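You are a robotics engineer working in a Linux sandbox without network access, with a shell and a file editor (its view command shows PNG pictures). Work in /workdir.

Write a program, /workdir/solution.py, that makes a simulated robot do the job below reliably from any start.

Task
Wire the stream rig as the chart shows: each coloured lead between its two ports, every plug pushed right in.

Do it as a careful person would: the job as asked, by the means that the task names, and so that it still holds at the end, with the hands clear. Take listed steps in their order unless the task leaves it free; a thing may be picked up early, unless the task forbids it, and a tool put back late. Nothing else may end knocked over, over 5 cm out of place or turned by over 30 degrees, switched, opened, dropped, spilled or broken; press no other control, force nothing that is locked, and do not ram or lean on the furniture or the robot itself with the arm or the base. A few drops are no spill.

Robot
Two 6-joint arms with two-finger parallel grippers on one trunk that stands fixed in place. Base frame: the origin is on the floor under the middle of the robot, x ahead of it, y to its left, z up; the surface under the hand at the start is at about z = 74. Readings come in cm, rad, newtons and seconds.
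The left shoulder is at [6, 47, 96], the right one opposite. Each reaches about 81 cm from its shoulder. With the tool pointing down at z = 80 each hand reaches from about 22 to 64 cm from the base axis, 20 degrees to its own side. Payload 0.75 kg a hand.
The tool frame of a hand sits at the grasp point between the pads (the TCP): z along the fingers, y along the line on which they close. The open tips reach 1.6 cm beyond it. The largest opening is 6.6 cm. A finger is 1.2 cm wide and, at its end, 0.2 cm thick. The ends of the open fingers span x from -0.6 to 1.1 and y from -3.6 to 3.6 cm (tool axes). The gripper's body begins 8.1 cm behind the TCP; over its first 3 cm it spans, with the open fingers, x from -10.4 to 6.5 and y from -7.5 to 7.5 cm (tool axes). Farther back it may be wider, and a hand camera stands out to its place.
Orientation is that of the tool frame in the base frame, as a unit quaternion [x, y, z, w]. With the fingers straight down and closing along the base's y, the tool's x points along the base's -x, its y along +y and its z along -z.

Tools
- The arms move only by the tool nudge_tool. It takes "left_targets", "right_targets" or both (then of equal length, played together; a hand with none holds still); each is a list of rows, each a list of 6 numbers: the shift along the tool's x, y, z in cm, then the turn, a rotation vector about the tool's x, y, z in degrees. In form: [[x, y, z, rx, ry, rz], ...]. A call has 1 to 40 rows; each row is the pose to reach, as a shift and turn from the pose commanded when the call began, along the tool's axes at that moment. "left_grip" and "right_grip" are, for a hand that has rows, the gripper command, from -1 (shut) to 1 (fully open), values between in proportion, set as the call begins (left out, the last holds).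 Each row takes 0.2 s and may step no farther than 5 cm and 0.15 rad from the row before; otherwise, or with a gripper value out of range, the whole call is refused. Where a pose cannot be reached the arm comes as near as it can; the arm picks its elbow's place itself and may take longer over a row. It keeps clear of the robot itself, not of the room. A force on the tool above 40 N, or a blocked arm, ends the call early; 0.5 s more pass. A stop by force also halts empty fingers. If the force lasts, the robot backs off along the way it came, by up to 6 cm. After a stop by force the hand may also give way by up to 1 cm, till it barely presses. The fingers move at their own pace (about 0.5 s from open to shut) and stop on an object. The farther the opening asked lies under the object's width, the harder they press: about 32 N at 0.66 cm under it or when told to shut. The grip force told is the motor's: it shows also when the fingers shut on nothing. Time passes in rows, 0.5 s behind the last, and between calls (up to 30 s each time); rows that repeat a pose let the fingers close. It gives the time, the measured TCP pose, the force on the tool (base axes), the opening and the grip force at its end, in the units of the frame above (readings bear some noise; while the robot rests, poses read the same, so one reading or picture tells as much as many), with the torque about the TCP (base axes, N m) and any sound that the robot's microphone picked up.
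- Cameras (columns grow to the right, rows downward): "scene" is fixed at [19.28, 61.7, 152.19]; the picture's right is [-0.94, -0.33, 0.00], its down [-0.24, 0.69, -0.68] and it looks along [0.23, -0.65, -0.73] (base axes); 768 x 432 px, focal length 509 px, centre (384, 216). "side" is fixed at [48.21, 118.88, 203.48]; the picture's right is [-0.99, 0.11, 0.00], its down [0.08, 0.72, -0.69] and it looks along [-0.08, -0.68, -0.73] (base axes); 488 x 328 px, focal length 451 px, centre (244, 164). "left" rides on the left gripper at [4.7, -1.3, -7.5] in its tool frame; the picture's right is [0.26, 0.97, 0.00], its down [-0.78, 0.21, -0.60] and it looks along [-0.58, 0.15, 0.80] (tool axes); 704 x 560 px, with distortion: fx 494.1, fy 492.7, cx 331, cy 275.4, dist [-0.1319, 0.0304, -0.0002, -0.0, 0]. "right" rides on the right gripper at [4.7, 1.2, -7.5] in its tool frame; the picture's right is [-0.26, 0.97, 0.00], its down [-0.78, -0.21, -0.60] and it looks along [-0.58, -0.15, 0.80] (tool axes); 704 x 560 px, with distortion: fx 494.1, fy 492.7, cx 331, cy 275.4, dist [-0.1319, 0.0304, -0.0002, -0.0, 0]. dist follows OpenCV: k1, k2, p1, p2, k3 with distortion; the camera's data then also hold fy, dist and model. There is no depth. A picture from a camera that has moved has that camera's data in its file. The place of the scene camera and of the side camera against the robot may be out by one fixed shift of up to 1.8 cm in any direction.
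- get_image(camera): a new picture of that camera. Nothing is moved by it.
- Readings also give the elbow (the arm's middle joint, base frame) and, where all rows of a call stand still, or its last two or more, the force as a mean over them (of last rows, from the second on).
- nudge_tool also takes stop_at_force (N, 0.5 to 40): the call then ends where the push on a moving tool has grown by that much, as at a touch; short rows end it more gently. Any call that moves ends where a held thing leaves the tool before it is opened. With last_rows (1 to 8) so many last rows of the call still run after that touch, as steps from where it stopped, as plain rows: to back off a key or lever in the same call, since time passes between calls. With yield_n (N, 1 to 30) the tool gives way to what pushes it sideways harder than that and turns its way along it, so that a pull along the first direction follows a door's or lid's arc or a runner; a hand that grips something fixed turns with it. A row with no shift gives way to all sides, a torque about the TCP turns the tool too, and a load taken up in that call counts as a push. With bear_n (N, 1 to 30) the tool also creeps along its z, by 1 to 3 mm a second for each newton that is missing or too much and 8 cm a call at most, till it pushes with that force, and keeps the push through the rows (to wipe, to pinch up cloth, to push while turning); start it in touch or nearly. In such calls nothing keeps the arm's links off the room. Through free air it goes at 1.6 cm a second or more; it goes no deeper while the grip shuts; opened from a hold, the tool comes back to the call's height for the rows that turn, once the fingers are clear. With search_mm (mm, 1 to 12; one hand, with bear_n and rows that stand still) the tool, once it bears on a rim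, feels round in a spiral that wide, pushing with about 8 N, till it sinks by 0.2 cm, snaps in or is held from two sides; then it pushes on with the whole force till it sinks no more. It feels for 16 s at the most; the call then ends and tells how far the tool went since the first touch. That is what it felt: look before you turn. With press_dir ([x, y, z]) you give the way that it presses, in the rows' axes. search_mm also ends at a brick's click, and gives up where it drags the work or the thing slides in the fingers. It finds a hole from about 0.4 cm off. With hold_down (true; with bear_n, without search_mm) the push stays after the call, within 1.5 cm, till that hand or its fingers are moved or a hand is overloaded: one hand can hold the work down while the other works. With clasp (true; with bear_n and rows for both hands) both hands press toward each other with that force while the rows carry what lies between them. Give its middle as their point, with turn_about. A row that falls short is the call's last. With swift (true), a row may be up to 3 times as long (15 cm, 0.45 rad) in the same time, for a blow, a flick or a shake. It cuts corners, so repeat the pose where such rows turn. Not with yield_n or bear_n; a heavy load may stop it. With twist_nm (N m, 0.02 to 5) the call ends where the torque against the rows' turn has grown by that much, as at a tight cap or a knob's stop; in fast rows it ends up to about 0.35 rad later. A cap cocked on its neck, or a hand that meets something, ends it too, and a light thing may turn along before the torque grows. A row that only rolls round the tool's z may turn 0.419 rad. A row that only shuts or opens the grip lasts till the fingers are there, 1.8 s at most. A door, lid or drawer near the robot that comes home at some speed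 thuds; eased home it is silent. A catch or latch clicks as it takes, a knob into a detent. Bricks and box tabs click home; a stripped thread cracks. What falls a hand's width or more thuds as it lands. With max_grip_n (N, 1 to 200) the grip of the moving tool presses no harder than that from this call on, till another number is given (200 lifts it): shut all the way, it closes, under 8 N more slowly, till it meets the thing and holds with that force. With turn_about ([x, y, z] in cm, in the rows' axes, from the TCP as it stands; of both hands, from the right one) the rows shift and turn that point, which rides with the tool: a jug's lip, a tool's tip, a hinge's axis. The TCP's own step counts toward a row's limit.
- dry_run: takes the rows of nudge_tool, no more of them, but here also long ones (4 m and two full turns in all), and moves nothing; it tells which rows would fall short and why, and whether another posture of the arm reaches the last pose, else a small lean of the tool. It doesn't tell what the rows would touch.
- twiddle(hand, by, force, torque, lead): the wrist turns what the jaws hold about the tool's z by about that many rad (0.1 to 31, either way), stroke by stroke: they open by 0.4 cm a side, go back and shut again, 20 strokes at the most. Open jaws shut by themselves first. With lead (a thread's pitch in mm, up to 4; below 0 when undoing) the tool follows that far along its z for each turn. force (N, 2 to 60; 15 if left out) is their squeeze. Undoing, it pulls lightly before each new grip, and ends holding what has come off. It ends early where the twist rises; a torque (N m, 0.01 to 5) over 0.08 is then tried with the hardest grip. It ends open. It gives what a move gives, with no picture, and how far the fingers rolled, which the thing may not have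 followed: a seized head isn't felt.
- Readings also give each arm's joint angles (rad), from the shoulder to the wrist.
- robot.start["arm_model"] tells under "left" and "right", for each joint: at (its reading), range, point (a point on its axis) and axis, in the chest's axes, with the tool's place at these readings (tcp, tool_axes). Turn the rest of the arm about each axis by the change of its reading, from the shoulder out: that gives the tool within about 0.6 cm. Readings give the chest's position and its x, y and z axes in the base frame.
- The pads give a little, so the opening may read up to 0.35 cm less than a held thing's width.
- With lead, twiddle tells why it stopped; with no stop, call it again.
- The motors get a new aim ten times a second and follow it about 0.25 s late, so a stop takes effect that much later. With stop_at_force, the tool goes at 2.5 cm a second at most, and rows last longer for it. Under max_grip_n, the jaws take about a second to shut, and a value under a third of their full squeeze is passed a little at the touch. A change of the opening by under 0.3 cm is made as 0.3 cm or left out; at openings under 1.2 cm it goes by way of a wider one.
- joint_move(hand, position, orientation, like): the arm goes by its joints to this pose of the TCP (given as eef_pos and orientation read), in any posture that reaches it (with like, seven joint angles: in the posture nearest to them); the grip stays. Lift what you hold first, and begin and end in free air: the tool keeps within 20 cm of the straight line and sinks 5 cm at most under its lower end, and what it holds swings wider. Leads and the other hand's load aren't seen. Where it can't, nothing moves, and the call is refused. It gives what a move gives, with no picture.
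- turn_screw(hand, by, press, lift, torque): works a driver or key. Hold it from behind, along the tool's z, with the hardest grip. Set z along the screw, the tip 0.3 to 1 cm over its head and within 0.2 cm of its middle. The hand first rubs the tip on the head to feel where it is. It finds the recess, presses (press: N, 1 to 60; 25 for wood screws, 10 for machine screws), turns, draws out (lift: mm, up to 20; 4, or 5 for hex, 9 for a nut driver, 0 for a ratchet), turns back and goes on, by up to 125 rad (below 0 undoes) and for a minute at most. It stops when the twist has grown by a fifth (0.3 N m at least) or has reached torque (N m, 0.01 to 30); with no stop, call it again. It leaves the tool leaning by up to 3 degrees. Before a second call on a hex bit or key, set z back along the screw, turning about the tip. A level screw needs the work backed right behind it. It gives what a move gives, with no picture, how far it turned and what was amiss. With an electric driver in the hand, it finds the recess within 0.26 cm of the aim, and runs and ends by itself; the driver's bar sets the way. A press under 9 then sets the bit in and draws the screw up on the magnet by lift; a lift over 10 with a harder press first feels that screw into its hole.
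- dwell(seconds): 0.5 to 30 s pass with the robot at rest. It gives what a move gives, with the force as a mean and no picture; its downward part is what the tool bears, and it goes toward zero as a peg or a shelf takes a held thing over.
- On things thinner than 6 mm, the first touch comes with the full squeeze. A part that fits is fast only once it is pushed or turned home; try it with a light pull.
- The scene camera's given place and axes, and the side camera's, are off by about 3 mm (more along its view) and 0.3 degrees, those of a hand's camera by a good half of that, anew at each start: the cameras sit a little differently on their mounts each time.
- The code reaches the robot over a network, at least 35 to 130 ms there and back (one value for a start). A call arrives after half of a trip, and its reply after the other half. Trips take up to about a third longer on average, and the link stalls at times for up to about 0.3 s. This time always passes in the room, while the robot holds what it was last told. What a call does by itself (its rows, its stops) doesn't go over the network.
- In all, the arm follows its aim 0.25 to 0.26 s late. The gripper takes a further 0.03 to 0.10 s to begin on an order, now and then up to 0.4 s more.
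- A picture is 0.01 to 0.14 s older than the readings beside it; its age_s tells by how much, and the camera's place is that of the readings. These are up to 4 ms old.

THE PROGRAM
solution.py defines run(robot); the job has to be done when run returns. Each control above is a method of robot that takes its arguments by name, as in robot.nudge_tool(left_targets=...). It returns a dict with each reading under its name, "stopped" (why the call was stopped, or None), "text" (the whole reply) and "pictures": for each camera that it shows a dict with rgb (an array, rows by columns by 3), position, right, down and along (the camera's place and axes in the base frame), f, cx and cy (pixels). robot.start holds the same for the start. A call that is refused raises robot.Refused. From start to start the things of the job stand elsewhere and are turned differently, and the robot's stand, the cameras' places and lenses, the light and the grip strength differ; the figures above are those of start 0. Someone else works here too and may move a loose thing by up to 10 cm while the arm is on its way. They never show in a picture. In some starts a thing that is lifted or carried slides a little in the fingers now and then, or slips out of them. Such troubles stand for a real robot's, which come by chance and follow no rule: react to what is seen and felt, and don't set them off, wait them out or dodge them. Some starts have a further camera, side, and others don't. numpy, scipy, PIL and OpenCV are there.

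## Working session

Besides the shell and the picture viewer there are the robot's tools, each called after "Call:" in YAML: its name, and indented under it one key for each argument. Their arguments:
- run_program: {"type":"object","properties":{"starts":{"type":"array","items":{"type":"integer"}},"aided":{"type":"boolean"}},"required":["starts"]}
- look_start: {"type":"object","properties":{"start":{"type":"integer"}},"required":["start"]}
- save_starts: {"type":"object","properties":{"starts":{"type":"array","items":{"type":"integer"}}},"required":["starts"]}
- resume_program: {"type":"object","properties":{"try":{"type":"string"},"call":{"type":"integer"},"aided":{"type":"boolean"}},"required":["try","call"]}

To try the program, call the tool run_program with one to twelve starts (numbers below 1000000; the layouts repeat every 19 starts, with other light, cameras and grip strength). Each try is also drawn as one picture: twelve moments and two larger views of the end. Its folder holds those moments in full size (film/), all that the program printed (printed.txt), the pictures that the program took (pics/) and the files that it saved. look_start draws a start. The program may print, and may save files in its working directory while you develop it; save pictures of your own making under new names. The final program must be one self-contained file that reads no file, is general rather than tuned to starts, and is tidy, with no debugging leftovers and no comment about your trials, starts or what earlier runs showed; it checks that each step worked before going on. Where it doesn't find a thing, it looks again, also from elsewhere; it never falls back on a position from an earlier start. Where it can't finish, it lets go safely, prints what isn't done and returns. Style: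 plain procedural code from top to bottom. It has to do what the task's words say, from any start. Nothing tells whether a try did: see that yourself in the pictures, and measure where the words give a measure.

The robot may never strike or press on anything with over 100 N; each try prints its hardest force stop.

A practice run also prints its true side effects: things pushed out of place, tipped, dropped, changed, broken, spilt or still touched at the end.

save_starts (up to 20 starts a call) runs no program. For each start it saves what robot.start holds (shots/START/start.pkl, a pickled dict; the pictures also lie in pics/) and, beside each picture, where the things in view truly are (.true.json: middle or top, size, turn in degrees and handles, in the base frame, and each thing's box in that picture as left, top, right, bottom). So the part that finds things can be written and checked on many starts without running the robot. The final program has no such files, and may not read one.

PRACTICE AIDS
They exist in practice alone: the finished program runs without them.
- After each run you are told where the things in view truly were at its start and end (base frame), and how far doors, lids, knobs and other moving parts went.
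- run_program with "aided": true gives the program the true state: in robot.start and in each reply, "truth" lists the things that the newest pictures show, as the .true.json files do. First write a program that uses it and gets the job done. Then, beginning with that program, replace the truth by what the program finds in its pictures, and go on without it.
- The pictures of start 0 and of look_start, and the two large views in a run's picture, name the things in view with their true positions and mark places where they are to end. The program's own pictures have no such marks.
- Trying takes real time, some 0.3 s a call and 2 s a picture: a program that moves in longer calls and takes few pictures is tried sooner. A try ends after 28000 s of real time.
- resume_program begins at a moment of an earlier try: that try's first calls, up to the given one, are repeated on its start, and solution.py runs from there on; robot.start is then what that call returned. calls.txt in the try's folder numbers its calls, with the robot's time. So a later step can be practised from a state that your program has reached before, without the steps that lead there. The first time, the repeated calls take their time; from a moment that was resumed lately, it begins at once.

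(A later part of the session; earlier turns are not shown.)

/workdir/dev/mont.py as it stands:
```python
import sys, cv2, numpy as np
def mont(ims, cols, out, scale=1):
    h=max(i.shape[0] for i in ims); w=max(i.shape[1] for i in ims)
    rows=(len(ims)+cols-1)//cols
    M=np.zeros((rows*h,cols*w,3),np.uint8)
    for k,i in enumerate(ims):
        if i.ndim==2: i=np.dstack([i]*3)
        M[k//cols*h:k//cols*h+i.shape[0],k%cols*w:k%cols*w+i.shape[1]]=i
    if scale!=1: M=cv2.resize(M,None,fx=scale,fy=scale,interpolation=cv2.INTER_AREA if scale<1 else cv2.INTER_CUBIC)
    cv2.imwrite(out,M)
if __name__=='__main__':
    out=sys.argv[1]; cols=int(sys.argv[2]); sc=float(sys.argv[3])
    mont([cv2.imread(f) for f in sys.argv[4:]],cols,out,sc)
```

```bash
cd /workdir; cat src/3_plug.py; cat src/debug_tail.py
```

```text
HUES = {"red": 3, "orange": 25, "yellow": 48, "green": 133, "blue": 220, "purple": 271, "black": None}
PLUGS = {"LAN": dict(long=2.58, wide=1.51, tall=1.41, edge=0.2, tip=1.15),
         "USB": dict(long=2.97, wide=1.68, tall=1.12, edge=0.17, tip=0.92),
         "VIDEO": dict(long=2.97, wide=2.08, tall=1.2, edge=0.19, tip=0.92),
         "JACK": dict(long=3.18, wide=1.5, tall=1.5, edge=0.1, tip=3.0)}
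BOOT = 0.9


def ring(x, radius):
    return [(x, radius * np.cos(a), radius * np.sin(a)) for a in np.arange(32) * np.pi / 16]


def plug_parts(kind):
    """Point clouds of the body, the boot and the cable's start; the origin is the body's front and x runs along the tip."""
    size = PLUGS[kind]
    edge, back = size["edge"], -size["long"]
    ends = (-edge, back + edge)
    if kind == "JACK":
        core = np.vstack([ring(x, size["wide"] / 2 - edge) for x in ends])
    else:
        core = np.array([(x, y * (size["wide"] / 2 - edge), z * (size["tall"] / 2 - edge)) for x in ends for y in (-1, 1) for z in (-1, 1)])
    ball = np.vstack([ring(np.sin(a), np.cos(a)) for a in np.linspace(-np.pi / 2, np.pi / 2, 9) * 0.999])
    end = back - BOOT
    return (core[(core @ ball.T).argmax(0)] + edge * ball, np.vstack([ring(back, 0.41), ring(end, 0.28)]),
            np.vstack([ring(end + 0.1, 0.28), ring(end - 0.6, 0.4)]))


PARTS = {kind: plug_parts(kind) for kind in PLUGS}


def balance(view, blank):
    """Takes the view's hue, saturation and value against the colour of a blank surface, given as a mask."""
    blank = blank & view["free"] & (np.ptp(view["rgb"], axis=2) < 0.3 * view["grey"])
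    white = np.median(view["rgb"][blank], 0) if blank.sum() > 2000 else np.full(3, 115.0)
    view["hsv"] = cv2.cvtColor(np.float32(cv2.GaussianBlur(np.maximum(view["rgb"], 0), (0, 0), 0.8) / white), cv2.COLOR_RGB2HSV)


def colour_map(view, colour):
    """How much of each pixel a thing of this colour covers, from 0 to 1."""
    if "hsv" not in view:
        x, y, _ = np.moveaxis(plane_points(view["camera"], 2, 0.0), 2, 0)
        balance(view, (x < -0.5) & (x > -20) & (abs(y) < 43))
    hue, saturation, value = np.moveaxis(view["hsv"], 2, 0)
    if colour == "black":
        amount = np.log(0.68 / np.clip(value, 0.27, 0.68)) * (saturation < 0.4)
        solid, floor = (value < 0.45) & (saturation < 0.3), 0.6
    else:
        off = abs((hue - HUES[colour] + 180) % 360 - 180) / (11 if HUES[colour] < 60 else 22)
        amount = saturation * value * np.clip(2.5 - 1.5 * off, 0, 1)
        solid, floor = (off < 1) & (saturation > 0.4) & (value > 0.2), 0.15
    near = np.ones((7, 7), np.uint8)
    return amount / np.maximum(cv2.dilate(amount, near), floor) * cv2.dilate(np.uint8(solid), near)


def sample(picture, pixels, outside=0):
    pixels = np.float32(pixels).reshape(-1, pixels.shape[-2], 2)
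    return cv2.remap(np.float32(picture), pixels, None, cv2.INTER_LINEAR, borderValue=outside)


def outline(parts, eye):
    """Points along the outline of body and boot, as an eye at this pose in the plug's frame sees it, with their normals."""
    hulls = []
    for cloud in parts:
        pixels = np.float32(project(eye, cloud))
        order = cv2.convexHull(pixels, returnPoints=False)[:, 0]
        hulls.append((cloud[np.r_[order, order[0]]], pixels[np.r_[order, order[0]]]))
    points, normals = [], []
    for (cloud, pixels), count in zip(hulls, (90, 36)):
        way = np.r_[0, np.cumsum(np.linalg.norm(np.diff(pixels, axis=0), axis=1))]
        stations = (np.arange(count) + 0.5) / count * way[-1]
        along = np.diff(pixels, axis=0)[np.searchsorted(way, stations) - 1]
        normal = along[:, ::-1] * [1, -1] / np.linalg.norm(along, axis=1)[:, None]
        spots = np.transpose([np.interp(stations, way, column) for column in cloud.T])
        probes = project(eye, spots) + 2.5 * normal
        clear = [all(cv2.pointPolygonTest(other, tuple(probe), True) < -1 for _, other in hulls) for probe in probes]
        points.append(spots[clear])
        normals.append(normal[clear])
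    return np.vstack(points), np.vstack(normals)


def find_edges(view, cover, pixels, normals, reach):
    """How far out along each normal the colour ends, how sharply, and whether the fingers leave that place in sight."""
    steps = np.arange(-reach - 3, reach + 4)
    lines = pixels[:, None] + normals[:, None] * steps[:, None]
    profile, free = sample(cover, lines), sample(view["clear"], lines) > 0.99
    windows = np.lib.stride_tricks.sliding_window_view
    drops = windows(profile, 7, 1) @ np.array([1, 1, 1, 0, -1, -1, -1]) / 3 * windows(free, 7, 1).all(2)
    best = (drops * (1 - 0.3 * abs(steps[3:-3]) / reach))[:, 1:-1].argmax(1) + 1
    a, b, c = (drops[np.arange(len(best)), best + k] for k in (-1, 0, 1))
    fine = np.clip((a - c) / np.minimum(2 * (a - 2 * b + c), -1e-6), -0.5, 0.5)
    return best - reach + fine, b, free[:, reach:reach + 7].all(1)


def fit_plug(view, cover, kind, guess, spread, pose=None, reaches=(14, 8, 5, 4)):
    """Lays the plug's outline on the coloured patch; gives the pose, the share of the outline that matched and the doubt."""
    stiffness, pose = np.linalg.inv(spread), guess if pose is None else pose
    for reach in reaches:
        points, normals = outline(PARTS[kind], inverse(pose) @ view["camera"])
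        pixels = project(view["camera"], apply(pose, points))
        offsets, sharpness, seen = find_edges(view, cover, pixels, normals, reach)
        edges = pixels + normals * offsets[:, None]
        for tolerance in (reach, reach / 2, reach / 3):
            misses = ((edges - project(view["camera"], apply(pose, points))) * normals).sum(1)
            slopes = np.transpose([((project(view["camera"], apply(shifted(pose, 1e-4 * e), points)) - edges) * normals).sum(1) + misses
                                   for e in np.eye(6)]) / 1e-4
            weights = seen * (sharpness > 0.35) / (1 + (misses / tolerance) ** 2) ** 2 / 2.0 ** 2
            doubt = np.linalg.inv(slopes.T @ (slopes * weights[:, None]) + stiffness)
            pose = shifted(pose, doubt @ (slopes.T @ (weights * misses) - stiffness @ step_between(guess, pose)))
    matched = seen & (sharpness > 0.35) & (abs(misses) < 1.8)
    return {"pose": pose, "match": matched.sum() / max(seen.sum(), 1), "seen": seen.mean(), "doubt": doubt, "misses": misses[matched]}


def lying(kind, x, y, yaw):
    return frame(turn([0, 0, yaw]), [x, y, PLUGS[kind]["tall"] / 2])


def lying_spread(yaw):
    axes = np.kron(np.eye(2), turn([0, 0, yaw]))
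    return axes @ np.diag([1.0, 1.0, 0.1, 0.05, 0.05, 0.3]) ** 2 @ axes.T


def find_plugs(view, colour, kind):
    """All plugs of this colour that lie on the table in this view, the best match first."""
    cover, size = colour_map(view, colour), PLUGS[kind]
    x, y = np.meshgrid(np.arange(-34, 3, 0.2), np.arange(-52, 52, 0.2), indexing="ij")
    pixels = project(view["camera"], np.dstack([x, y, np.full(x.shape, size["tall"] / 2)]))
    top = sample(cv2.blur(cover * view["clear"], (3, 3)), pixels) * (x < 0)
    if cv2.blur(top, (7, 7)).max() < 0.55:
        return []
    u, v = np.meshgrid(*[np.arange(-20, 21) * 0.2] * 2, indexing="ij")
    yaws, scores = np.arange(24) * np.pi / 12, []
    for yaw in yaws:
        along, across = u * np.cos(yaw) + v * np.sin(yaw), abs(v * np.cos(yaw) - u * np.sin(yaw))
        beyond = np.maximum(abs(along) - size["long"] / 2, across - size["wide"] / 2)
        tail = (along < 0) & (along > -size["long"] / 2 - 1.8)
        body, boot, around = beyond < 0, tail & (across < 0.3) & (beyond > 0), (beyond > 0.3) & (beyond < 1) & ~(tail & (across < 0.6))
        scores.append(cv2.filter2D(top, -1, np.float32(0.8 * body / body.sum() + 0.2 * boot / boot.sum() - around / around.sum())))
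    best, found = np.max(scores, 0), []
    for _ in range(6):
        spot = np.unravel_index(best.argmax(), best.shape)
        if best[spot] < 0.55:
            break
        first, fits = yaws[np.argmax([score[spot] for score in scores])], []
        for yaw in (first, first + np.pi):
            guess = lying(kind, x[spot] + size["long"] / 2 * np.cos(yaw), y[spot] + size["long"] / 2 * np.sin(yaw), yaw)
            fits.append(fit_plug(view, cover, kind, guess, lying_spread(yaw)))
        found.append(max(fits, key=lambda fit: fit["match"]) | {"coarse": best[spot], "other": min(fit["match"] for fit in fits)})
        best[np.hypot(x - x[spot], y - y[spot]) < 1.5] = 0
    found.sort(key=lambda fit: -fit["match"])
    middles = [apply(fit["pose"], [-size["long"] / 2, 0, 0]) for fit in found]
    return [fit for k, fit in enumerate(found) if all(np.linalg.norm(middles[k] - other) > 1.3 for other in middles[:k])]

# ---------------- development wrapper ----------------
import pickle, time, sys, traceback
np.set_printoptions(precision=2, suppress=True, linewidth=200)
_LOG, _TR, _JOB = [], open("trace.txt", "w"), []
def _t(*a): print(*a, file=_TR, flush=True)
def _ypr(p): return np.degrees(Rotation.from_matrix(p[:3, :3]).as_euler("ZYX"))
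def _wrap(name, after=None, before=None):
    f = globals()[name]
    def g(*a, **k):
        if before: before(*a, **k)
        r = f(*a, **k)
        if after: after(r, *a, **k)
        return r
    globals()[name] = g
def _caller():
    n = [f.name for f in traceback.extract_stack() if f.name not in ("g", "_caller", "<lambda>", "drive") and not f.name.startswith("_a")]
    return "/".join(n[n.index("_run") + 2:][-3:]) if "_run" in n else ""
def _a_study(v, job, hand, pic):
    if not _JOB: _JOB.append(job)
    ok, jpg = cv2.imencode(".png", pic["rgb"], [cv2.IMWRITE_PNG_COMPRESSION, 1])
    _LOG.append(dict(tag=_caller(), hand=hand, pic={k: x for k, x in pic.items() if k != "rgb"}, png=jpg, camera=v["camera"], tool=v["camera"] @ inverse(mount(job, hand)),
                     width=job.reading[hand + "_width"], done=set(job.done), loose=[(p["colour"], p["pose"]) for p in job.loose], fits=[], errors=job.errors.copy(), clock=job.reading["clock"]))
    v["id"] = len(_LOG) - 1
    d = step_between(v["guess"], v["camera"]) if "guess" in v else np.zeros(6)
    _t(f"   pic {v['id']} {hand[0]} {_LOG[-1]['tag']} marks {v['marks']} {v['sure']}", d[:3])
def _a_nudge(stop, job, hand, rows, opening=None, **k):
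    r = job.reading; T = tool_pose(job, hand); e = Rotation.from_matrix(T[:3, :3] @ DOWN.T).as_euler("ZXY", degrees=True)
    extra = " ".join(l for l in r["text"].split("\n") if not l.startswith(("left", "right", "chest", "clock", "stop")))
    if getattr(job, "held", None) and job.held[0] == hand:
        P = T @ job.held[2]; extra += f" | tip {apply(P, [PLUGS[job.held[1]]['tip'], 0, 0])} {_ypr(P).round(1)}"
    _t(f"      {r['clock']:.1f} {hand[0]} {_caller()}", T[:3, 3], (e * [1, 1, -1]).round(0), "F", np.round(r[hand + "_contact_force"]), "w", r[hand + "_width"], (stop or "")[:80], extra)
def _a_note(r, job, v):
    _LOG[v["id"]]["fits"] += [(p["kind"], p["pose"], p["match"]) for p in job.loose if p.get("view") == id(v) or p.get("view") is v]
    _t("   loose", " ".join(f"{p['colour'][:3]}({middle(p)[0]:.1f},{middle(p)[1]:.1f},{_ypr(p['pose'])[0]:.0f};{p['match']:.2f})" for p in job.loose))
def _a_fit(fit, v, cover, kind, *a, **k):
    v.setdefault("all", []).append((kind, fit))
def _best(v):
    kind, fit = max(v["all"], key=lambda f: f[1]["match"]); _LOG[v["id"]]["fits"].append((kind, fit["pose"], fit["match"]))
    return f"at {fit['pose'][:3, 3]} ypr {_ypr(fit['pose']).round(1)} match {fit['match']:.2f} seen {fit['seen']:.2f}"
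_V = []
_wrap("study", lambda v, *a: (_V.__setitem__(slice(None), [v]), _a_study(v, *a))); _wrap("nudge", _a_nudge); _wrap("note_plugs", _a_note); _wrap("fit_plug", _a_fit)
_wrap("see_held", lambda r, job, hand, colour, kind, held: _t("   held", _best(_V[0]), "shift", (inverse(held) @ r[1])[:3, 3], _ypr(inverse(held) @ r[1]).round(1)))
_wrap("gap_at", lambda r, v, c, p: _t("   gap", c, p, r, _best(v)))
_wrap("connect", before=lambda job, plug: _t(f"== {job.reading['clock']:.0f}s connect", plug["colour"], middle(plug), _ypr(plug["pose"]).round(0), "port", port_for(job, plug), PORTS[port_for(job, plug)]["y"]))
_init = Amiss.__init__
def _amiss(self, *a): _t("!! AMISS", *a); _init(self, *a)
Amiss.__init__ = _amiss
_main = run
def _run(robot):
    t = time.time()
    try: _main(robot)
    finally:
        pickle.dump(_LOG, open("log.pkl", "wb")); print(f"real {time.time() - t:.0f}s pics {len(_LOG)}")
        if _JOB: _t("rig", rig_pose(_JOB[0])[:3, 3], _JOB[0].errors[3], _JOB[0].errors)
run = _run
```

```bash
cd /workdir; cat src/4_job.py
```

```text
CHART_SCALE = 0.531
CARRY_Z = 13.0


def read_chart(views):
    """The colour of the lead at each port, from the row of plug marks on the chart; None if it can't be made out."""
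    z, y = np.meshgrid(np.arange(14, 40, 0.1), np.arange(-40, 40, 0.1), indexing="ij")
    wall = np.dstack([np.full(z.shape, WALL_X), y, z])
    totals, counts = np.zeros((len(HUES), *z.shape)), np.zeros(z.shape)
    for view in views:
        _, across, up = np.moveaxis(plane_points(view["camera"], 0, WALL_X), 2, 0)
        balance(view, (abs(across) < 18) & (up > 12) & (up < 26))
        pixels = project(view["camera"], wall)
        seen = sample(view["free"], pixels) > 0.99
        totals += [sample(colour_map(view, colour), pixels) * seen for colour in HUES]
        counts += seen
    covers = np.array([cv2.blur(total / np.maximum(counts, 1), (5, 15)) for total in totals])
    ink, unseen = covers.max(0), cv2.blur(np.float32(counts == 0), (5, 15))
    marks = np.int32(np.round([10 * CHART_SCALE * port["y"] for port in PORTS]))
    gaps = (marks[1:] + marks[:-1]) // 2
    score = np.mean([np.roll(ink, -k, 1) for k in marks], 0) - np.mean([np.roll(ink + unseen, -k, 1) for k in gaps], 0)
    row, column = np.unravel_index(score[:, 200:-200].argmax(), score[:, 200:-200].shape)
    found = covers[:, row, column + 200 + marks]
    wiring = [list(HUES)[k] for k in found.argmax(0)]
    pairs = [[port["kind"] for port, lead in zip(PORTS, wiring) if lead == colour] for colour in set(wiring)]
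    clear = (found.max(0) - np.sort(found, 0)[-2]).min() > 0.3
    return wiring if clear and all(len(kinds) == 2 and kinds[0] == kinds[1] for kinds in pairs) else None


def first_reachable(job, hand, poses):
    return next((pose for pose in poses if np.isfinite(strain(job, hand, pose, 6.6))), None)


def view_from(job, hand, x, y, z, tilt):
    """A picture from about this place, or from the nearest one that the hand can reach."""
    pose = first_reachable(job, hand, (frame(attitude(np.radians(tilt + more), -0.25 * SIDE[hand]), [x, y + SIDE[hand] * aside, z])
                                       for aside in range(0, 40, 3) for more in (0, 10, -10)))
    if pose is None:
        raise Amiss(f"the {hand} hand can't get to its lookout")
    take_turn(job, hand)
    travel(job, hand, pose, 6.6)
    return look(job, hand)


def find_bearings(job):
    """Finds the rig, learns each arm's errors and reads the chart; gives the pictures of the table that were taken."""
    for hand in HANDS:
        study(job, hand, job.robot.start["pictures"][hand])
    tables, walls = [], []
    for attempt in range(3):
        for hand in HANDS:
            side = SIDE[hand]
            views = [view_from(job, hand, x - 2 * attempt, side * (y + 3 * attempt), z, tilt)
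                     for x, y, z, tilt in ((-18, 12, 29, 0), (-15, 5, 14, 35), (-18, 30, 29, 0))]
            tables += views[::2]
            walls.append(view_from(job, hand, -15 + 2 * attempt, side * (8 + 3 * attempt), 36 - 3 * attempt, 52))
        job.wiring = read_chart(walls) or read_chart(walls[-2:])
        if job.wiring and all(sum(sighting[0] == hand for sighting in job.sightings) >= 3 for hand in HANDS):
            return tables
    raise Amiss("the rig or its chart can't be made out")


def open_ports(job, colour):
    return [k for k, lead in enumerate(job.wiring) if lead == colour and k not in job.done]


def kind_of(job, colour):
    return PORTS[job.wiring.index(colour)]["kind"]


def seat(port, out=0.0):
    return frame(position=[-out, PORTS[port]["y"], PORT_Z])


def middle(plug):
    return apply(plug["pose"], [-PLUGS[plug["kind"]]["long"] / 2, 0, 0])


def in_sight(view, points):
    ahead = (points - view["camera"][:3, 3]) @ view["camera"][:3, 2] > 1
    return ahead & (sample(view["free"], project(view["camera"], points))[0] > 0.99)


def note_plugs(job, view):
    """Brings the list of loose plugs up to date with what this picture shows."""
    hidden = np.zeros(SIZE[::-1], np.uint8)
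    for port in job.done:
        corners = project(view["camera"], apply(seat(port), np.vstack(PARTS[PORTS[port]["kind"]][:2]) * [1, 1.2, 1.2]))
        cv2.fillPoly(hidden, [cv2.convexHull(np.int32(np.clip(corners, -5000, 5000)))], 1)
    view["clear"] = view["clear"] & (hidden == 0)
    for colour in sorted(set(job.wiring)):
        kind, wanted = kind_of(job, colour), len(open_ports(job, colour))
        seen = [fit | {"colour": colour, "kind": kind, "view": id(view)} for fit in (find_plugs(view, colour, kind) if wanted else [])
                if fit["match"] > 0.7 and fit["seen"] > 0.6]
        kept = [plug for plug in job.loose if plug["colour"] == colour
                and not in_sight(view, apply(plug["pose"], np.array([[0.3, 0, 0], [-4, 0, 0], [-1.5, 1, 0], [-1.5, -1, 0]]))).all()
                and all(np.linalg.norm(middle(plug) - middle(other)) > 2 for other in seen)]
        job.loose = [plug for plug in job.loose if plug["colour"] != colour] + (seen + kept)[:wanted]


def missing(job):
    return [colour for colour in sorted(set(job.wiring))
            if sum(plug["colour"] == colour for plug in job.loose) < len(open_ports(job, colour))]


def survey(job, colours):
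    """Looks over the table, from other places each time, till the plugs of these colours are all found."""
    job.surveys += 1
    near = np.mean([job.last_seen.get(colour, 0) for colour in colours])
    x, aside = ((-18, 0), (-24, 4), (-13, -4))[job.surveys % 3]
    for y in sorted(np.array([30, 11, -11, -30]) + aside, key=lambda y: abs(y - near)):
        note_plugs(job, view_from(job, "left" if y + rig_pose(job)[1, 3] > 0 else "right", x, y, 27, 0))
        if not set(colours) & set(missing(job)):
            break


def hold(kind, tilt, back=0.0, lift=0.2):
    """The hand's pose in the plug's frame: the pads on the body's sides, their lowest corner a little above its underside."""
    sine, cosine, size = np.sin(tilt), np.cos(tilt), PLUGS[kind]
    z = lift - size["tall"] / 2 + 1.6 * cosine + 0.76 * sine
    depth = (z - 0.25 * sine - 0.1) / cosine
    return frame(attitude(tilt), [0.25 * cosine - depth * sine - size["long"] / 2 - 0.2 - back, 0, z])


def upright(plug):
    """The plug's pose without its roll, and no lower than the table."""
    yaw, pitch, _ = Rotation.from_matrix(plug["pose"][:3, :3]).as_euler("ZYX")
    position = plug["pose"][:3, 3] + [0, 0, max(0, PLUGS[plug["kind"]]["tall"] / 2 - middle(plug)[2])]
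    return frame(Rotation.from_euler("ZY", [yaw, pitch]).as_matrix(), position)


def lookout(grasp):
    return raised(grasp @ frame(position=[1.0, 0, -7.0]), 7.5)


def choose_grip(job, plug, target):
    """The cheapest hand and tilt with which the plug can be both taken and brought to the target pose."""
    kind, best = plug["kind"], (np.inf, None, None)
    wide = PLUGS[kind]["wide"]
    for hand in HANDS:
        for tilt in np.radians([15, 10, 20, 25, 30, 35, 40]):
            grasp, end = upright(plug) @ hold(kind, tilt), target @ hold(kind, tilt)
            cost = 3 * abs(tilt - np.radians(17))
            for pose, opening in ((end, wide), (grasp, wide + 1.4), (lookout(grasp), 6.6), (raised(grasp, CARRY_Z), wide),
                                  (raised(end, CARRY_Z) @ frame(position=[2, 0, 0]), wide)):
                cost += strain(job, hand, pose, opening) if cost < best[0] else 0
            if cost < best[0]:
                best = (cost, hand, tilt)
    return best


def port_for(job, plug):
    ports = open_ports(job, plug["colour"])
    mates = [other for other in job.loose if other["colour"] == plug["colour"] and other is not plug]
    if len(ports) == 2 and mates:
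        return ports[int(middle(mates[0])[1] > middle(plug)[1])]
    return min(ports, key=lambda port: abs(PORTS[port]["y"] - middle(plug)[1]))


def urgency(job, plug):
    """Low for the plug that is best taken next: one that later leads would cover, and that covers no other itself."""
    port, place = port_for(job, plug), middle(plug)
    others = [middle(other) for other in job.loose if other is not plug]
    covered = sum(np.clip(4 - abs(other[1] - PORTS[port]["y"]), 0, 1) * np.clip((other[0] + 11) / 4, 0, 1) for other in others)
    begun = len(open_ports(job, plug["colour"])) == 1
    mates = [middle(other)[1] for other in job.loose if other["colour"] == plug["colour"] and other is not plug]
    crossing = sum((PORTS[port]["y"] - y) * np.sign(place[1] - y) < 3 for y in mates)
    return 50 * crossing + 4 * covered - 0.1 * place[0] - 2 * begun + 0.03 * abs(place[1] - job.last_y) + 3 * job.failures[plug["colour"]]


def resting_place(job, plug, port):
    """A free place on the table to which one hand can bring the plug and from which it can be taken to its port."""
    others = np.array([middle(other) for other in job.loose if other is not plug] + [[0, 99, 0]])
    places = [(x, y) for x in (-13, -10, -7) for y in np.arange(-38, 39, 2.0)]

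    def cost(place):
        room = np.hypot((others[:, 0] - place[0] + 1.5) / 2, others[:, 1] - place[1]).min()
        return 4 * max(0, 4 - room) + 0.1 * abs(place[1] - PORTS[port]["y"]) + 0.05 * abs(place[1] - middle(plug)[1]) + 0.1 * abs(place[0] + 10)
    for x, y in sorted(places, key=cost):
        there = plug | {"pose": lying(plug["kind"], x, y, 0)}
        if choose_grip(job, plug, there["pose"])[0] < 6 and choose_grip(job, there, seat(port))[0] < 12:
            return there["pose"]
    raise Amiss(f"the {plug['colour']} plug is out of reach")


def find_again(job, hand, plug, tilt):
    """Goes over the plug and gives it as it is seen from there."""
    take_turn(job, hand)
    for _ in range(3):
        travel(job, hand, lookout(upright(plug) @ hold(plug["kind"], tilt)), 6.6)
        view = look(job, hand)
        note_plugs(job, view)
        seen = [other for other in job.loose if other["colour"] == plug["colour"] and other["view"] == id(view)]
        if not seen:
            break
        before, plug = plug, min(seen, key=lambda other: np.linalg.norm(middle(other) - middle(plug)))
        if np.linalg.norm(middle(plug) - middle(before)) < 2.5:
            return plug
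    job.loose = [other for other in job.loose if other is not plug]
    raise Amiss(f"the {plug['colour']} plug is not where it was seen")


def pick_up(job, hand, plug, tilt):
    """Grips the plug by the sides of its body and lifts it; gives its pose in the hand."""
    kind, wide = plug["kind"], PLUGS[plug["kind"]]["wide"]
    grasp = upright(plug) @ hold(kind, tilt)
    settle(job, hand, raised(grasp, grasp[2, 3] + 2.2), 0.25, opening=wide + 1.4)
    left = settle(job, hand, grasp, 0.15, 3, 1.2)
    job.loose = [other for other in job.loose if other is not plug]
    width = grip(job, hand, 0)
    if left > 0.6 or not -0.3 < width - wide < 0.1:
        grip(job, hand, wide + 1.4)
        raise Amiss(f"the {plug['colour']} plug was not gripped properly")
    held = inverse(tool_pose(job, hand)) @ upright(plug)
    forward_x, forward_z = held[0, 0], held[2, 0]
    held = frame(attitude(np.arctan2(forward_z, -forward_x)).T, held[:3, 3] * [1, 0, 1])
    job.held = (hand, kind, held)
    go(job, hand, raised(tool_pose(job, hand), CARRY_Z), 2.0)
    return held


def see_held(job, hand, colour, kind, held):
    """A picture of the plug in the fingers; gives the hand's pose and the plug's pose in it."""
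    if job.reading[f"{hand}_width"] < PLUGS[kind]["wide"] - 0.5:
        job.held = None
        raise Amiss(f"the {colour} plug slipped out")
    view = look(job, hand)
    tool, cover = view["camera"] @ inverse(mount(job, hand)), colour_map(view, colour)
    axes = np.kron(np.eye(2), (tool @ held)[:3, :3])
    spread = axes @ np.diag([0.5, 0.2, 0.3, 0.015, 0.06, 0.012]) ** 2 @ axes.T
    best = fit_plug(view, cover, kind, tool @ held, spread, reaches=(20, 10, 5, 4))
    if best["match"] < 0.8:
        starts = [tool @ held @ frame(turn([0, pitch, 0]), [x, 0, -1.5 * pitch]) for x in (-0.7, 0, 0.7) for pitch in (-0.25, 0, 0.25)]
        best = max([best] + [fit_plug(view, cover, kind, start, spread, reaches=(20, 10, 5, 4)) for start in starts], key=lambda fit: fit["match"])
    view["fit"] = (kind, best)
    if best["match"] < 0.55:
        raise Amiss(f"the {colour} plug can't be made out in the fingers")
    job.held = (hand, kind, inverse(tool) @ best["pose"])
    return tool, job.held[2]


def before_port(hand, port, distance):
    """The plug's pose with its tip this far from the port, on a slant along which no joint has to turn back."""
    slant = 0.12 * max(0, distance - 0.6)
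    return shifted(seat(port, PLUGS[PORTS[port]["kind"]]["tip"] + distance), np.r_[0, -SIDE[hand] * slant, slant, 0, 0, 0])


def push_in(job, hand, colour, port, held):
    """Brings the held plug before its port, lines it up and pushes it home."""
    kind = PORTS[port]["kind"]
    tip = PLUGS[kind]["tip"]
    go(job, hand, raised(before_port(hand, port, 4) @ inverse(held), CARRY_Z), 2.0)
    for attempt in range(4):
        go(job, hand, shifted(before_port(hand, port, 3.2) @ inverse(held), np.r_[0, 0, 0.5, 0, 0, 0]), 1.5)
        go(job, hand, before_port(hand, port, 1.7) @ inverse(held), 0.7)
        tool, held = see_held(job, hand, colour, kind, held)
        trim = tool_pose(job, hand) @ inverse(tool)
        if clearance(seat(port) @ inverse(held), PLUGS[kind]["wide"]) < 0.05:
            raise Amiss(f"the {colour} plug sits too deep in the fingers")
        for distance in (1.0, 0.5, 0.15):
            go(job, hand, trim @ before_port(hand, port, distance) @ inverse(held), 0.35)
        lag = job.lag[hand]
        press(job, hand, trim @ seat(port, tip - 0.45) @ inverse(held), held[:3, 3], 2, lag)
        out = -(inverse(trim) @ tool_pose(job, hand) @ held)[0, 3]
        if out < tip - 0.2:
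            for force in (0, 5, 10, 15, 20, 25, 30):
                press(job, hand, trim @ seat(port) @ inverse(held), held[:3, 3], force, lag)
                if "heard" in job.reading["text"]:
                    break
        tool, held = see_held(job, hand, colour, kind, held)
        out = -(tool @ held)[0, 3]
        go(job, hand, tool_pose(job, hand), 0.7)
        if out < 0.12:
            return
        go(job, hand, shifted(tool_pose(job, hand), np.r_[out - tip - 1, 0, 0, 0, 0, 0]), 1.0)
    raise Amiss(f"the {colour} plug did not go into {PORTS[port]['name']}")


def let_go(job, hand, kind):
    grip(job, hand, PLUGS[kind]["wide"] + 1.1)
    job.held = None
    here = tool_pose(job, hand)
    go(job, hand, frame(here[:3, :3], here[:3, 3] + [-0.5, 0, 3]), 1.5)


def put_down(job, place=None):
    """Lays the held plug on the table, at the given place or else under the hand and clear of the rig."""
    hand, kind, held = job.held
    if job.reading[f"{hand}_width"] > 0.5:
        now = tool_pose(job, hand) @ held
        if place is None:
            place = lying(kind, min(now[0, 3], -9), now[1, 3], np.arctan2(now[1, 0], now[0, 0]))
        goal = place @ inverse(held)
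        go(job, hand, raised(goal, tool_pose(job, hand)[2, 3]), 2.0)
        settle(job, hand, raised(goal, goal[2, 3] + 0.15), 0.3, 2, 1.5)
    let_go(job, hand, kind)


def gap_at(view, colour, port):
    """How far the plug stands out of its port in this picture; None if no plug is seen there."""
    kind, cover = PORTS[port]["kind"], colour_map(view, colour)
    spread = np.diag([0.6, 0.06, 0.04, 0.02, 0.02, 0.02]) ** 2
    fit = max((fit_plug(view, cover, kind, seat(port, out), spread) for out in np.arange(0, PLUGS[kind]["tip"], 0.5)), key=lambda fit: fit["match"])
    view["fit"] = (kind, fit)
    return -fit["pose"][0, 3] if fit["match"] > 0.55 and fit["seen"] > 0.4 else None


def connect(job, plug):
    """Takes one plug to its port, or to where the other hand can take it on."""
    colour, kind, port = plug["colour"], plug["kind"], port_for(job, plug)
    job.last_y = job.last_seen[colour] = middle(plug)[1]
    target = seat(port) if choose_grip(job, plug, seat(port))[0] < 14 else resting_place(job, plug, port)
    _, hand, tilt = choose_grip(job, plug, target)
    plug = find_again(job, hand, plug, tilt)
    held = pick_up(job, hand, plug, tilt)
    if target[2, 3] < PORT_Z:
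        put_down(job, target)
        job.loose.append(plug | {"pose": target})
        return
    push_in(job, hand, colour, port, held)
    let_go(job, hand, kind)
    travel(job, hand, lookout(seat(port) @ hold(kind, tilt)), 6.6)
    view = look(job, hand)
    gap = gap_at(view, colour, port)
    if gap is None:
        raise Amiss(f"the {colour} plug did not stay in {PORTS[port]['name']}")
    job.done.add(port)
    job.last_y = PORTS[port]["y"]
    note_plugs(job, view)


def recover(job):
    """Lays down what is held and lifts the hands."""
    if job.held:
        try:
            put_down(job)
        except Amiss:
            grip(job, job.held[0], 3.2) if job.held else None
            job.held = None


def run(robot):
    job = SimpleNamespace(robot=robot, reading=robot.start, arms={hand: load_arm(robot.start, hand) for hand in HANDS},
                          lag={hand: np.zeros(6) for hand in HANDS}, errors=np.zeros(28), doubt=np.diag(PRIOR ** 2), sightings=[],
                          wiring=None, done=set(), loose=[], held=None, failures=dict.fromkeys(HUES, 0), surveys=0,
                          last_seen={}, last_y=0.0)
    for view in find_bearings(job):
        note_plugs(job, view)
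    for _ in range(30):
        if len(job.done) == len(PORTS):
            break
        plug = None
        try:
            if missing(job):
                survey(job, missing(job))
            if job.loose:
                plug = min(job.loose, key=lambda plug: urgency(job, plug))
                connect(job, plug)
        except Amiss as trouble:
            if plug:
                job.failures[plug["colour"]] += 1
            recover(job)
    for hand in HANDS:
        park(job, hand)
    print("not done:", [port["name"] for k, port in enumerate(PORTS) if k not in job.done])
```

```bash
cd /workdir; ls runs | tail -20; ls shots | head -40; ls dev; cat dev/t_lay.py; cat dev/top.py; cat dev/rl.py; cat dev/ins.py
```

```text
003_start12
004_start16
005_start4
005_start8
006_start0
007_start0
008_start0
008_start4
008_start8
009_start4
009_start8
010_start1
011_start17
012_start17
013_start17
013_start3
014_start17
014_start8
015_start17
015_start5
0
1
10
11
12
13
14
15
16
17
18
2
3
4
5
6
7
8
9
__pycache__
a1.py
a2.py
a3.py
arm.py
ba0.pkl
cal4.pkl
cal8.pkl
core.py
dbg.py
exp1.py
exp2.py
fing.py
ins.py
letters.pkl
lib.py
m_003_start0.pkl
meas.py
mont.py
p_003_start0.pkl
plug.py
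rl.py
sfm.py
sfm2.py
show.py
sol.py
startviews.pkl
t_cal.py
t_chart.py
t_col.py
t_cov.py
t_fit.py
t_fr.py
t_fr2.py
t_ik.py
t_lay.py
t_loc.py
t_plan.py
t_shape.py
t_tip.py
t_top.py
tex0.png
tex1.png
tex2.png
top.py
words.py
words2.py
import sys,pickle; sys.path.insert(0,'/workdir/dev')
from sol import *
from mont import mont
ims=[]
for s in sys.argv[1:]:
    st=pickle.load(open(f'/workdir/shots/{s}/start.pkl','rb'))
    job = SimpleNamespace(reading=st, arms={hand: load_arm(st, hand) for hand in HANDS}, errors=np.zeros(28), doubt=np.diag(PRIOR ** 2), sightings=[])
    for h in HANDS: study(job,h,st['pictures'][h])
    X,Y=np.meshgrid(np.arange(2,-34,-.125),np.arange(48,-48,-.125),indexing='ij')
    P=apply(rig_pose(job),np.dstack([X,Y,X*0+.5])); p=st['pictures']['scene']
    L=(P-p['position'])@np.c_[p['right'],p['down'],p['along']]
    px=np.float32(L[...,:2]/L[...,2:]*p['f']+[p['cx'],p['cy']])
    im=cv2.remap(p['rgb'],px[...,0],px[...,1],cv2.INTER_CUBIC)[...,::-1]
    im=np.uint8(np.clip(im*(170/np.percentile(im,80)),0,255)).copy()
    for k,port in enumerate(PORTS):
        col=dict(b=(255,80,0),k=(0,0,0),r=(0,0,255),y=(0,255,255),p=(255,0,200),g=(0,200,0),o=(0,140,255))['bkkrbyyrppgogo'[k]]
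        cv2.circle(im,(int((48-port['y'])*8),10),7,col,-1)
    cv2.putText(im,s,(5,280),0,.9,(255,255,255),2); ims.append(im)
mont(ims,2,'/workdir/view/a.png',1)
from rl import *
def topview(L,ids,res=.08,z=.5):
    X,Y=np.meshgrid(np.arange(2,-28,-res),np.arange(46,-46,-res),indexing='ij'); P=np.dstack([X,Y,X*0+z]); out=np.zeros(X.shape+(3,),np.float32); best=np.zeros(X.shape)
    for k in ids:
        v=view_of(L[k]); px=np.float32(project(v['camera'],P)); ray=P-v['camera'][:3,3]
        q=(sample(v['free'],px)>.99)*abs(ray[...,2])/np.linalg.norm(ray,axis=2)*((ray@v['camera'][:3,2])>1)
        im=cv2.remap(v['rgb'],px,None,cv2.INTER_LINEAR); im=im*150/np.percentile(im[q>0],70); m=q>best; out[m]=im[m]; best[m]=q[m]
    im=np.uint8(np.clip(out[...,::-1],0,255)).copy()
    for y in range(-40,50,10): cv2.putText(im,str(y),(int((46-y)/res)-8,im.shape[0]-3),0,.45,(0,255,255))
    cv2.putText(im,f"{ids} {L[ids[0]]['clock']:.0f}s",(3,14),0,.5,(0,255,255)); return im
def groups(L):
    G=[]
    for k,e in enumerate(L):
        if 'view_from' in e['tag'] and e['camera'][2,3]>28 and e['camera'][2,2]<-.6:
            if G and (k-G[-1][-1]<=1 or k<10): G[-1].append(k)
            else: G.append([k])
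    return G
if __name__=='__main__':
    L=load(sys.argv[1]); G=groups(L); print(G)
    sel=eval('G['+sys.argv[2]+']') if len(sys.argv)>2 else G
    mont([topview(L,g,.115) for g in sel],2,'/workdir/view/a.png',1)
import sys,pickle,glob; sys.path.insert(0,'/workdir/dev')
from sol import *
from mont import mont
np.set_printoptions(precision=2,suppress=True,linewidth=200)
def rundir(tag): return sorted(glob.glob('/workdir/runs/*'+tag))[-1]
def load(tag): return pickle.load(open(rundir(tag)+'/log.pkl','rb'))
def view_of(e):
    pic=dict(e['pic'],rgb=cv2.imdecode(e['png'],1)); v=develop(pic,e['hand'],e['width']); v['camera']=e['camera']; return v
def bgr(v): return np.uint8(255*np.clip(v['rgb'][...,::-1]/255,0,1)**.7).copy()
def draw(v,kind,pose,im,col=(0,255,255)):
    pts,n=outline(PARTS[kind],inverse(pose)@v['camera'])
    for p in project(v['camera'],apply(pose,pts)): cv2.circle(im,tuple(np.int32(np.clip(p,-999,1999)*16)),14,col,-1,cv2.LINE_AA,4)
    return im
def ypr(p): return np.degrees(Rotation.from_matrix(p[:3,:3]).as_euler('ZYX'))
if __name__=='__main__':
    L=load(sys.argv[1]); cols=int(sys.argv[2]); sc=float(sys.argv[3]); crop=sys.argv[4]; ims=[]
    for k in sys.argv[5:]:
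        e=L[int(k)]; v=view_of(e); im=bgr(v)
        for kind,pose,m in e['fits']: draw(v,kind,pose,im)
        if crop!='-':
            a,b,c,d=map(int,crop.split(',')); im=im[b:d,a:c].copy()
        cv2.putText(im,k+' '+e['tag'].replace('/look/study','').split('/')[-1],(3,int(16/sc)),0,.5/sc,(0,255,255),max(1,int(1/sc+.4))); ims.append(im)
    mont(ims,cols,'/workdir/view/a.png',sc)
import sys,re,glob
f=sorted(glob.glob('/workdir/runs/*'+sys.argv[1]))[-1]+'/trace.txt'; a,b=float(sys.argv[2]),float(sys.argv[3]); t=0
pat=sys.argv[4] if len(sys.argv)>4 else '.'
for l in open(f):
    m=re.match(r'\s+([\d.]+) ',l) or re.match(r'== (\d+)s',l)
    if m: t=float(m.group(1))
    if a<=t<=b and not l.startswith('   loose') and re.search(pat,l): print(re.sub(r' +',' ',l.rstrip()).replace('connect/','').replace('[ ','[')[:190])
```

View /workdir/start0/pics/000_scene.png

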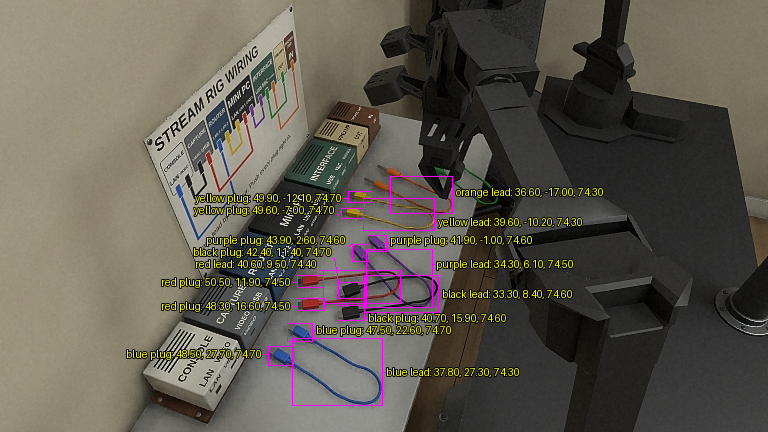

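```bash
cd /workdir; python3 dev/t_lay.py 0 1 2 3 4 5 6 7 8 9; cp view/a.png view/l1.png;  python3 dev/t_lay.py 10 11 12 13 14 15 16 17 18; cp view/a.png view/l2.png
```

```text
(no output)
```

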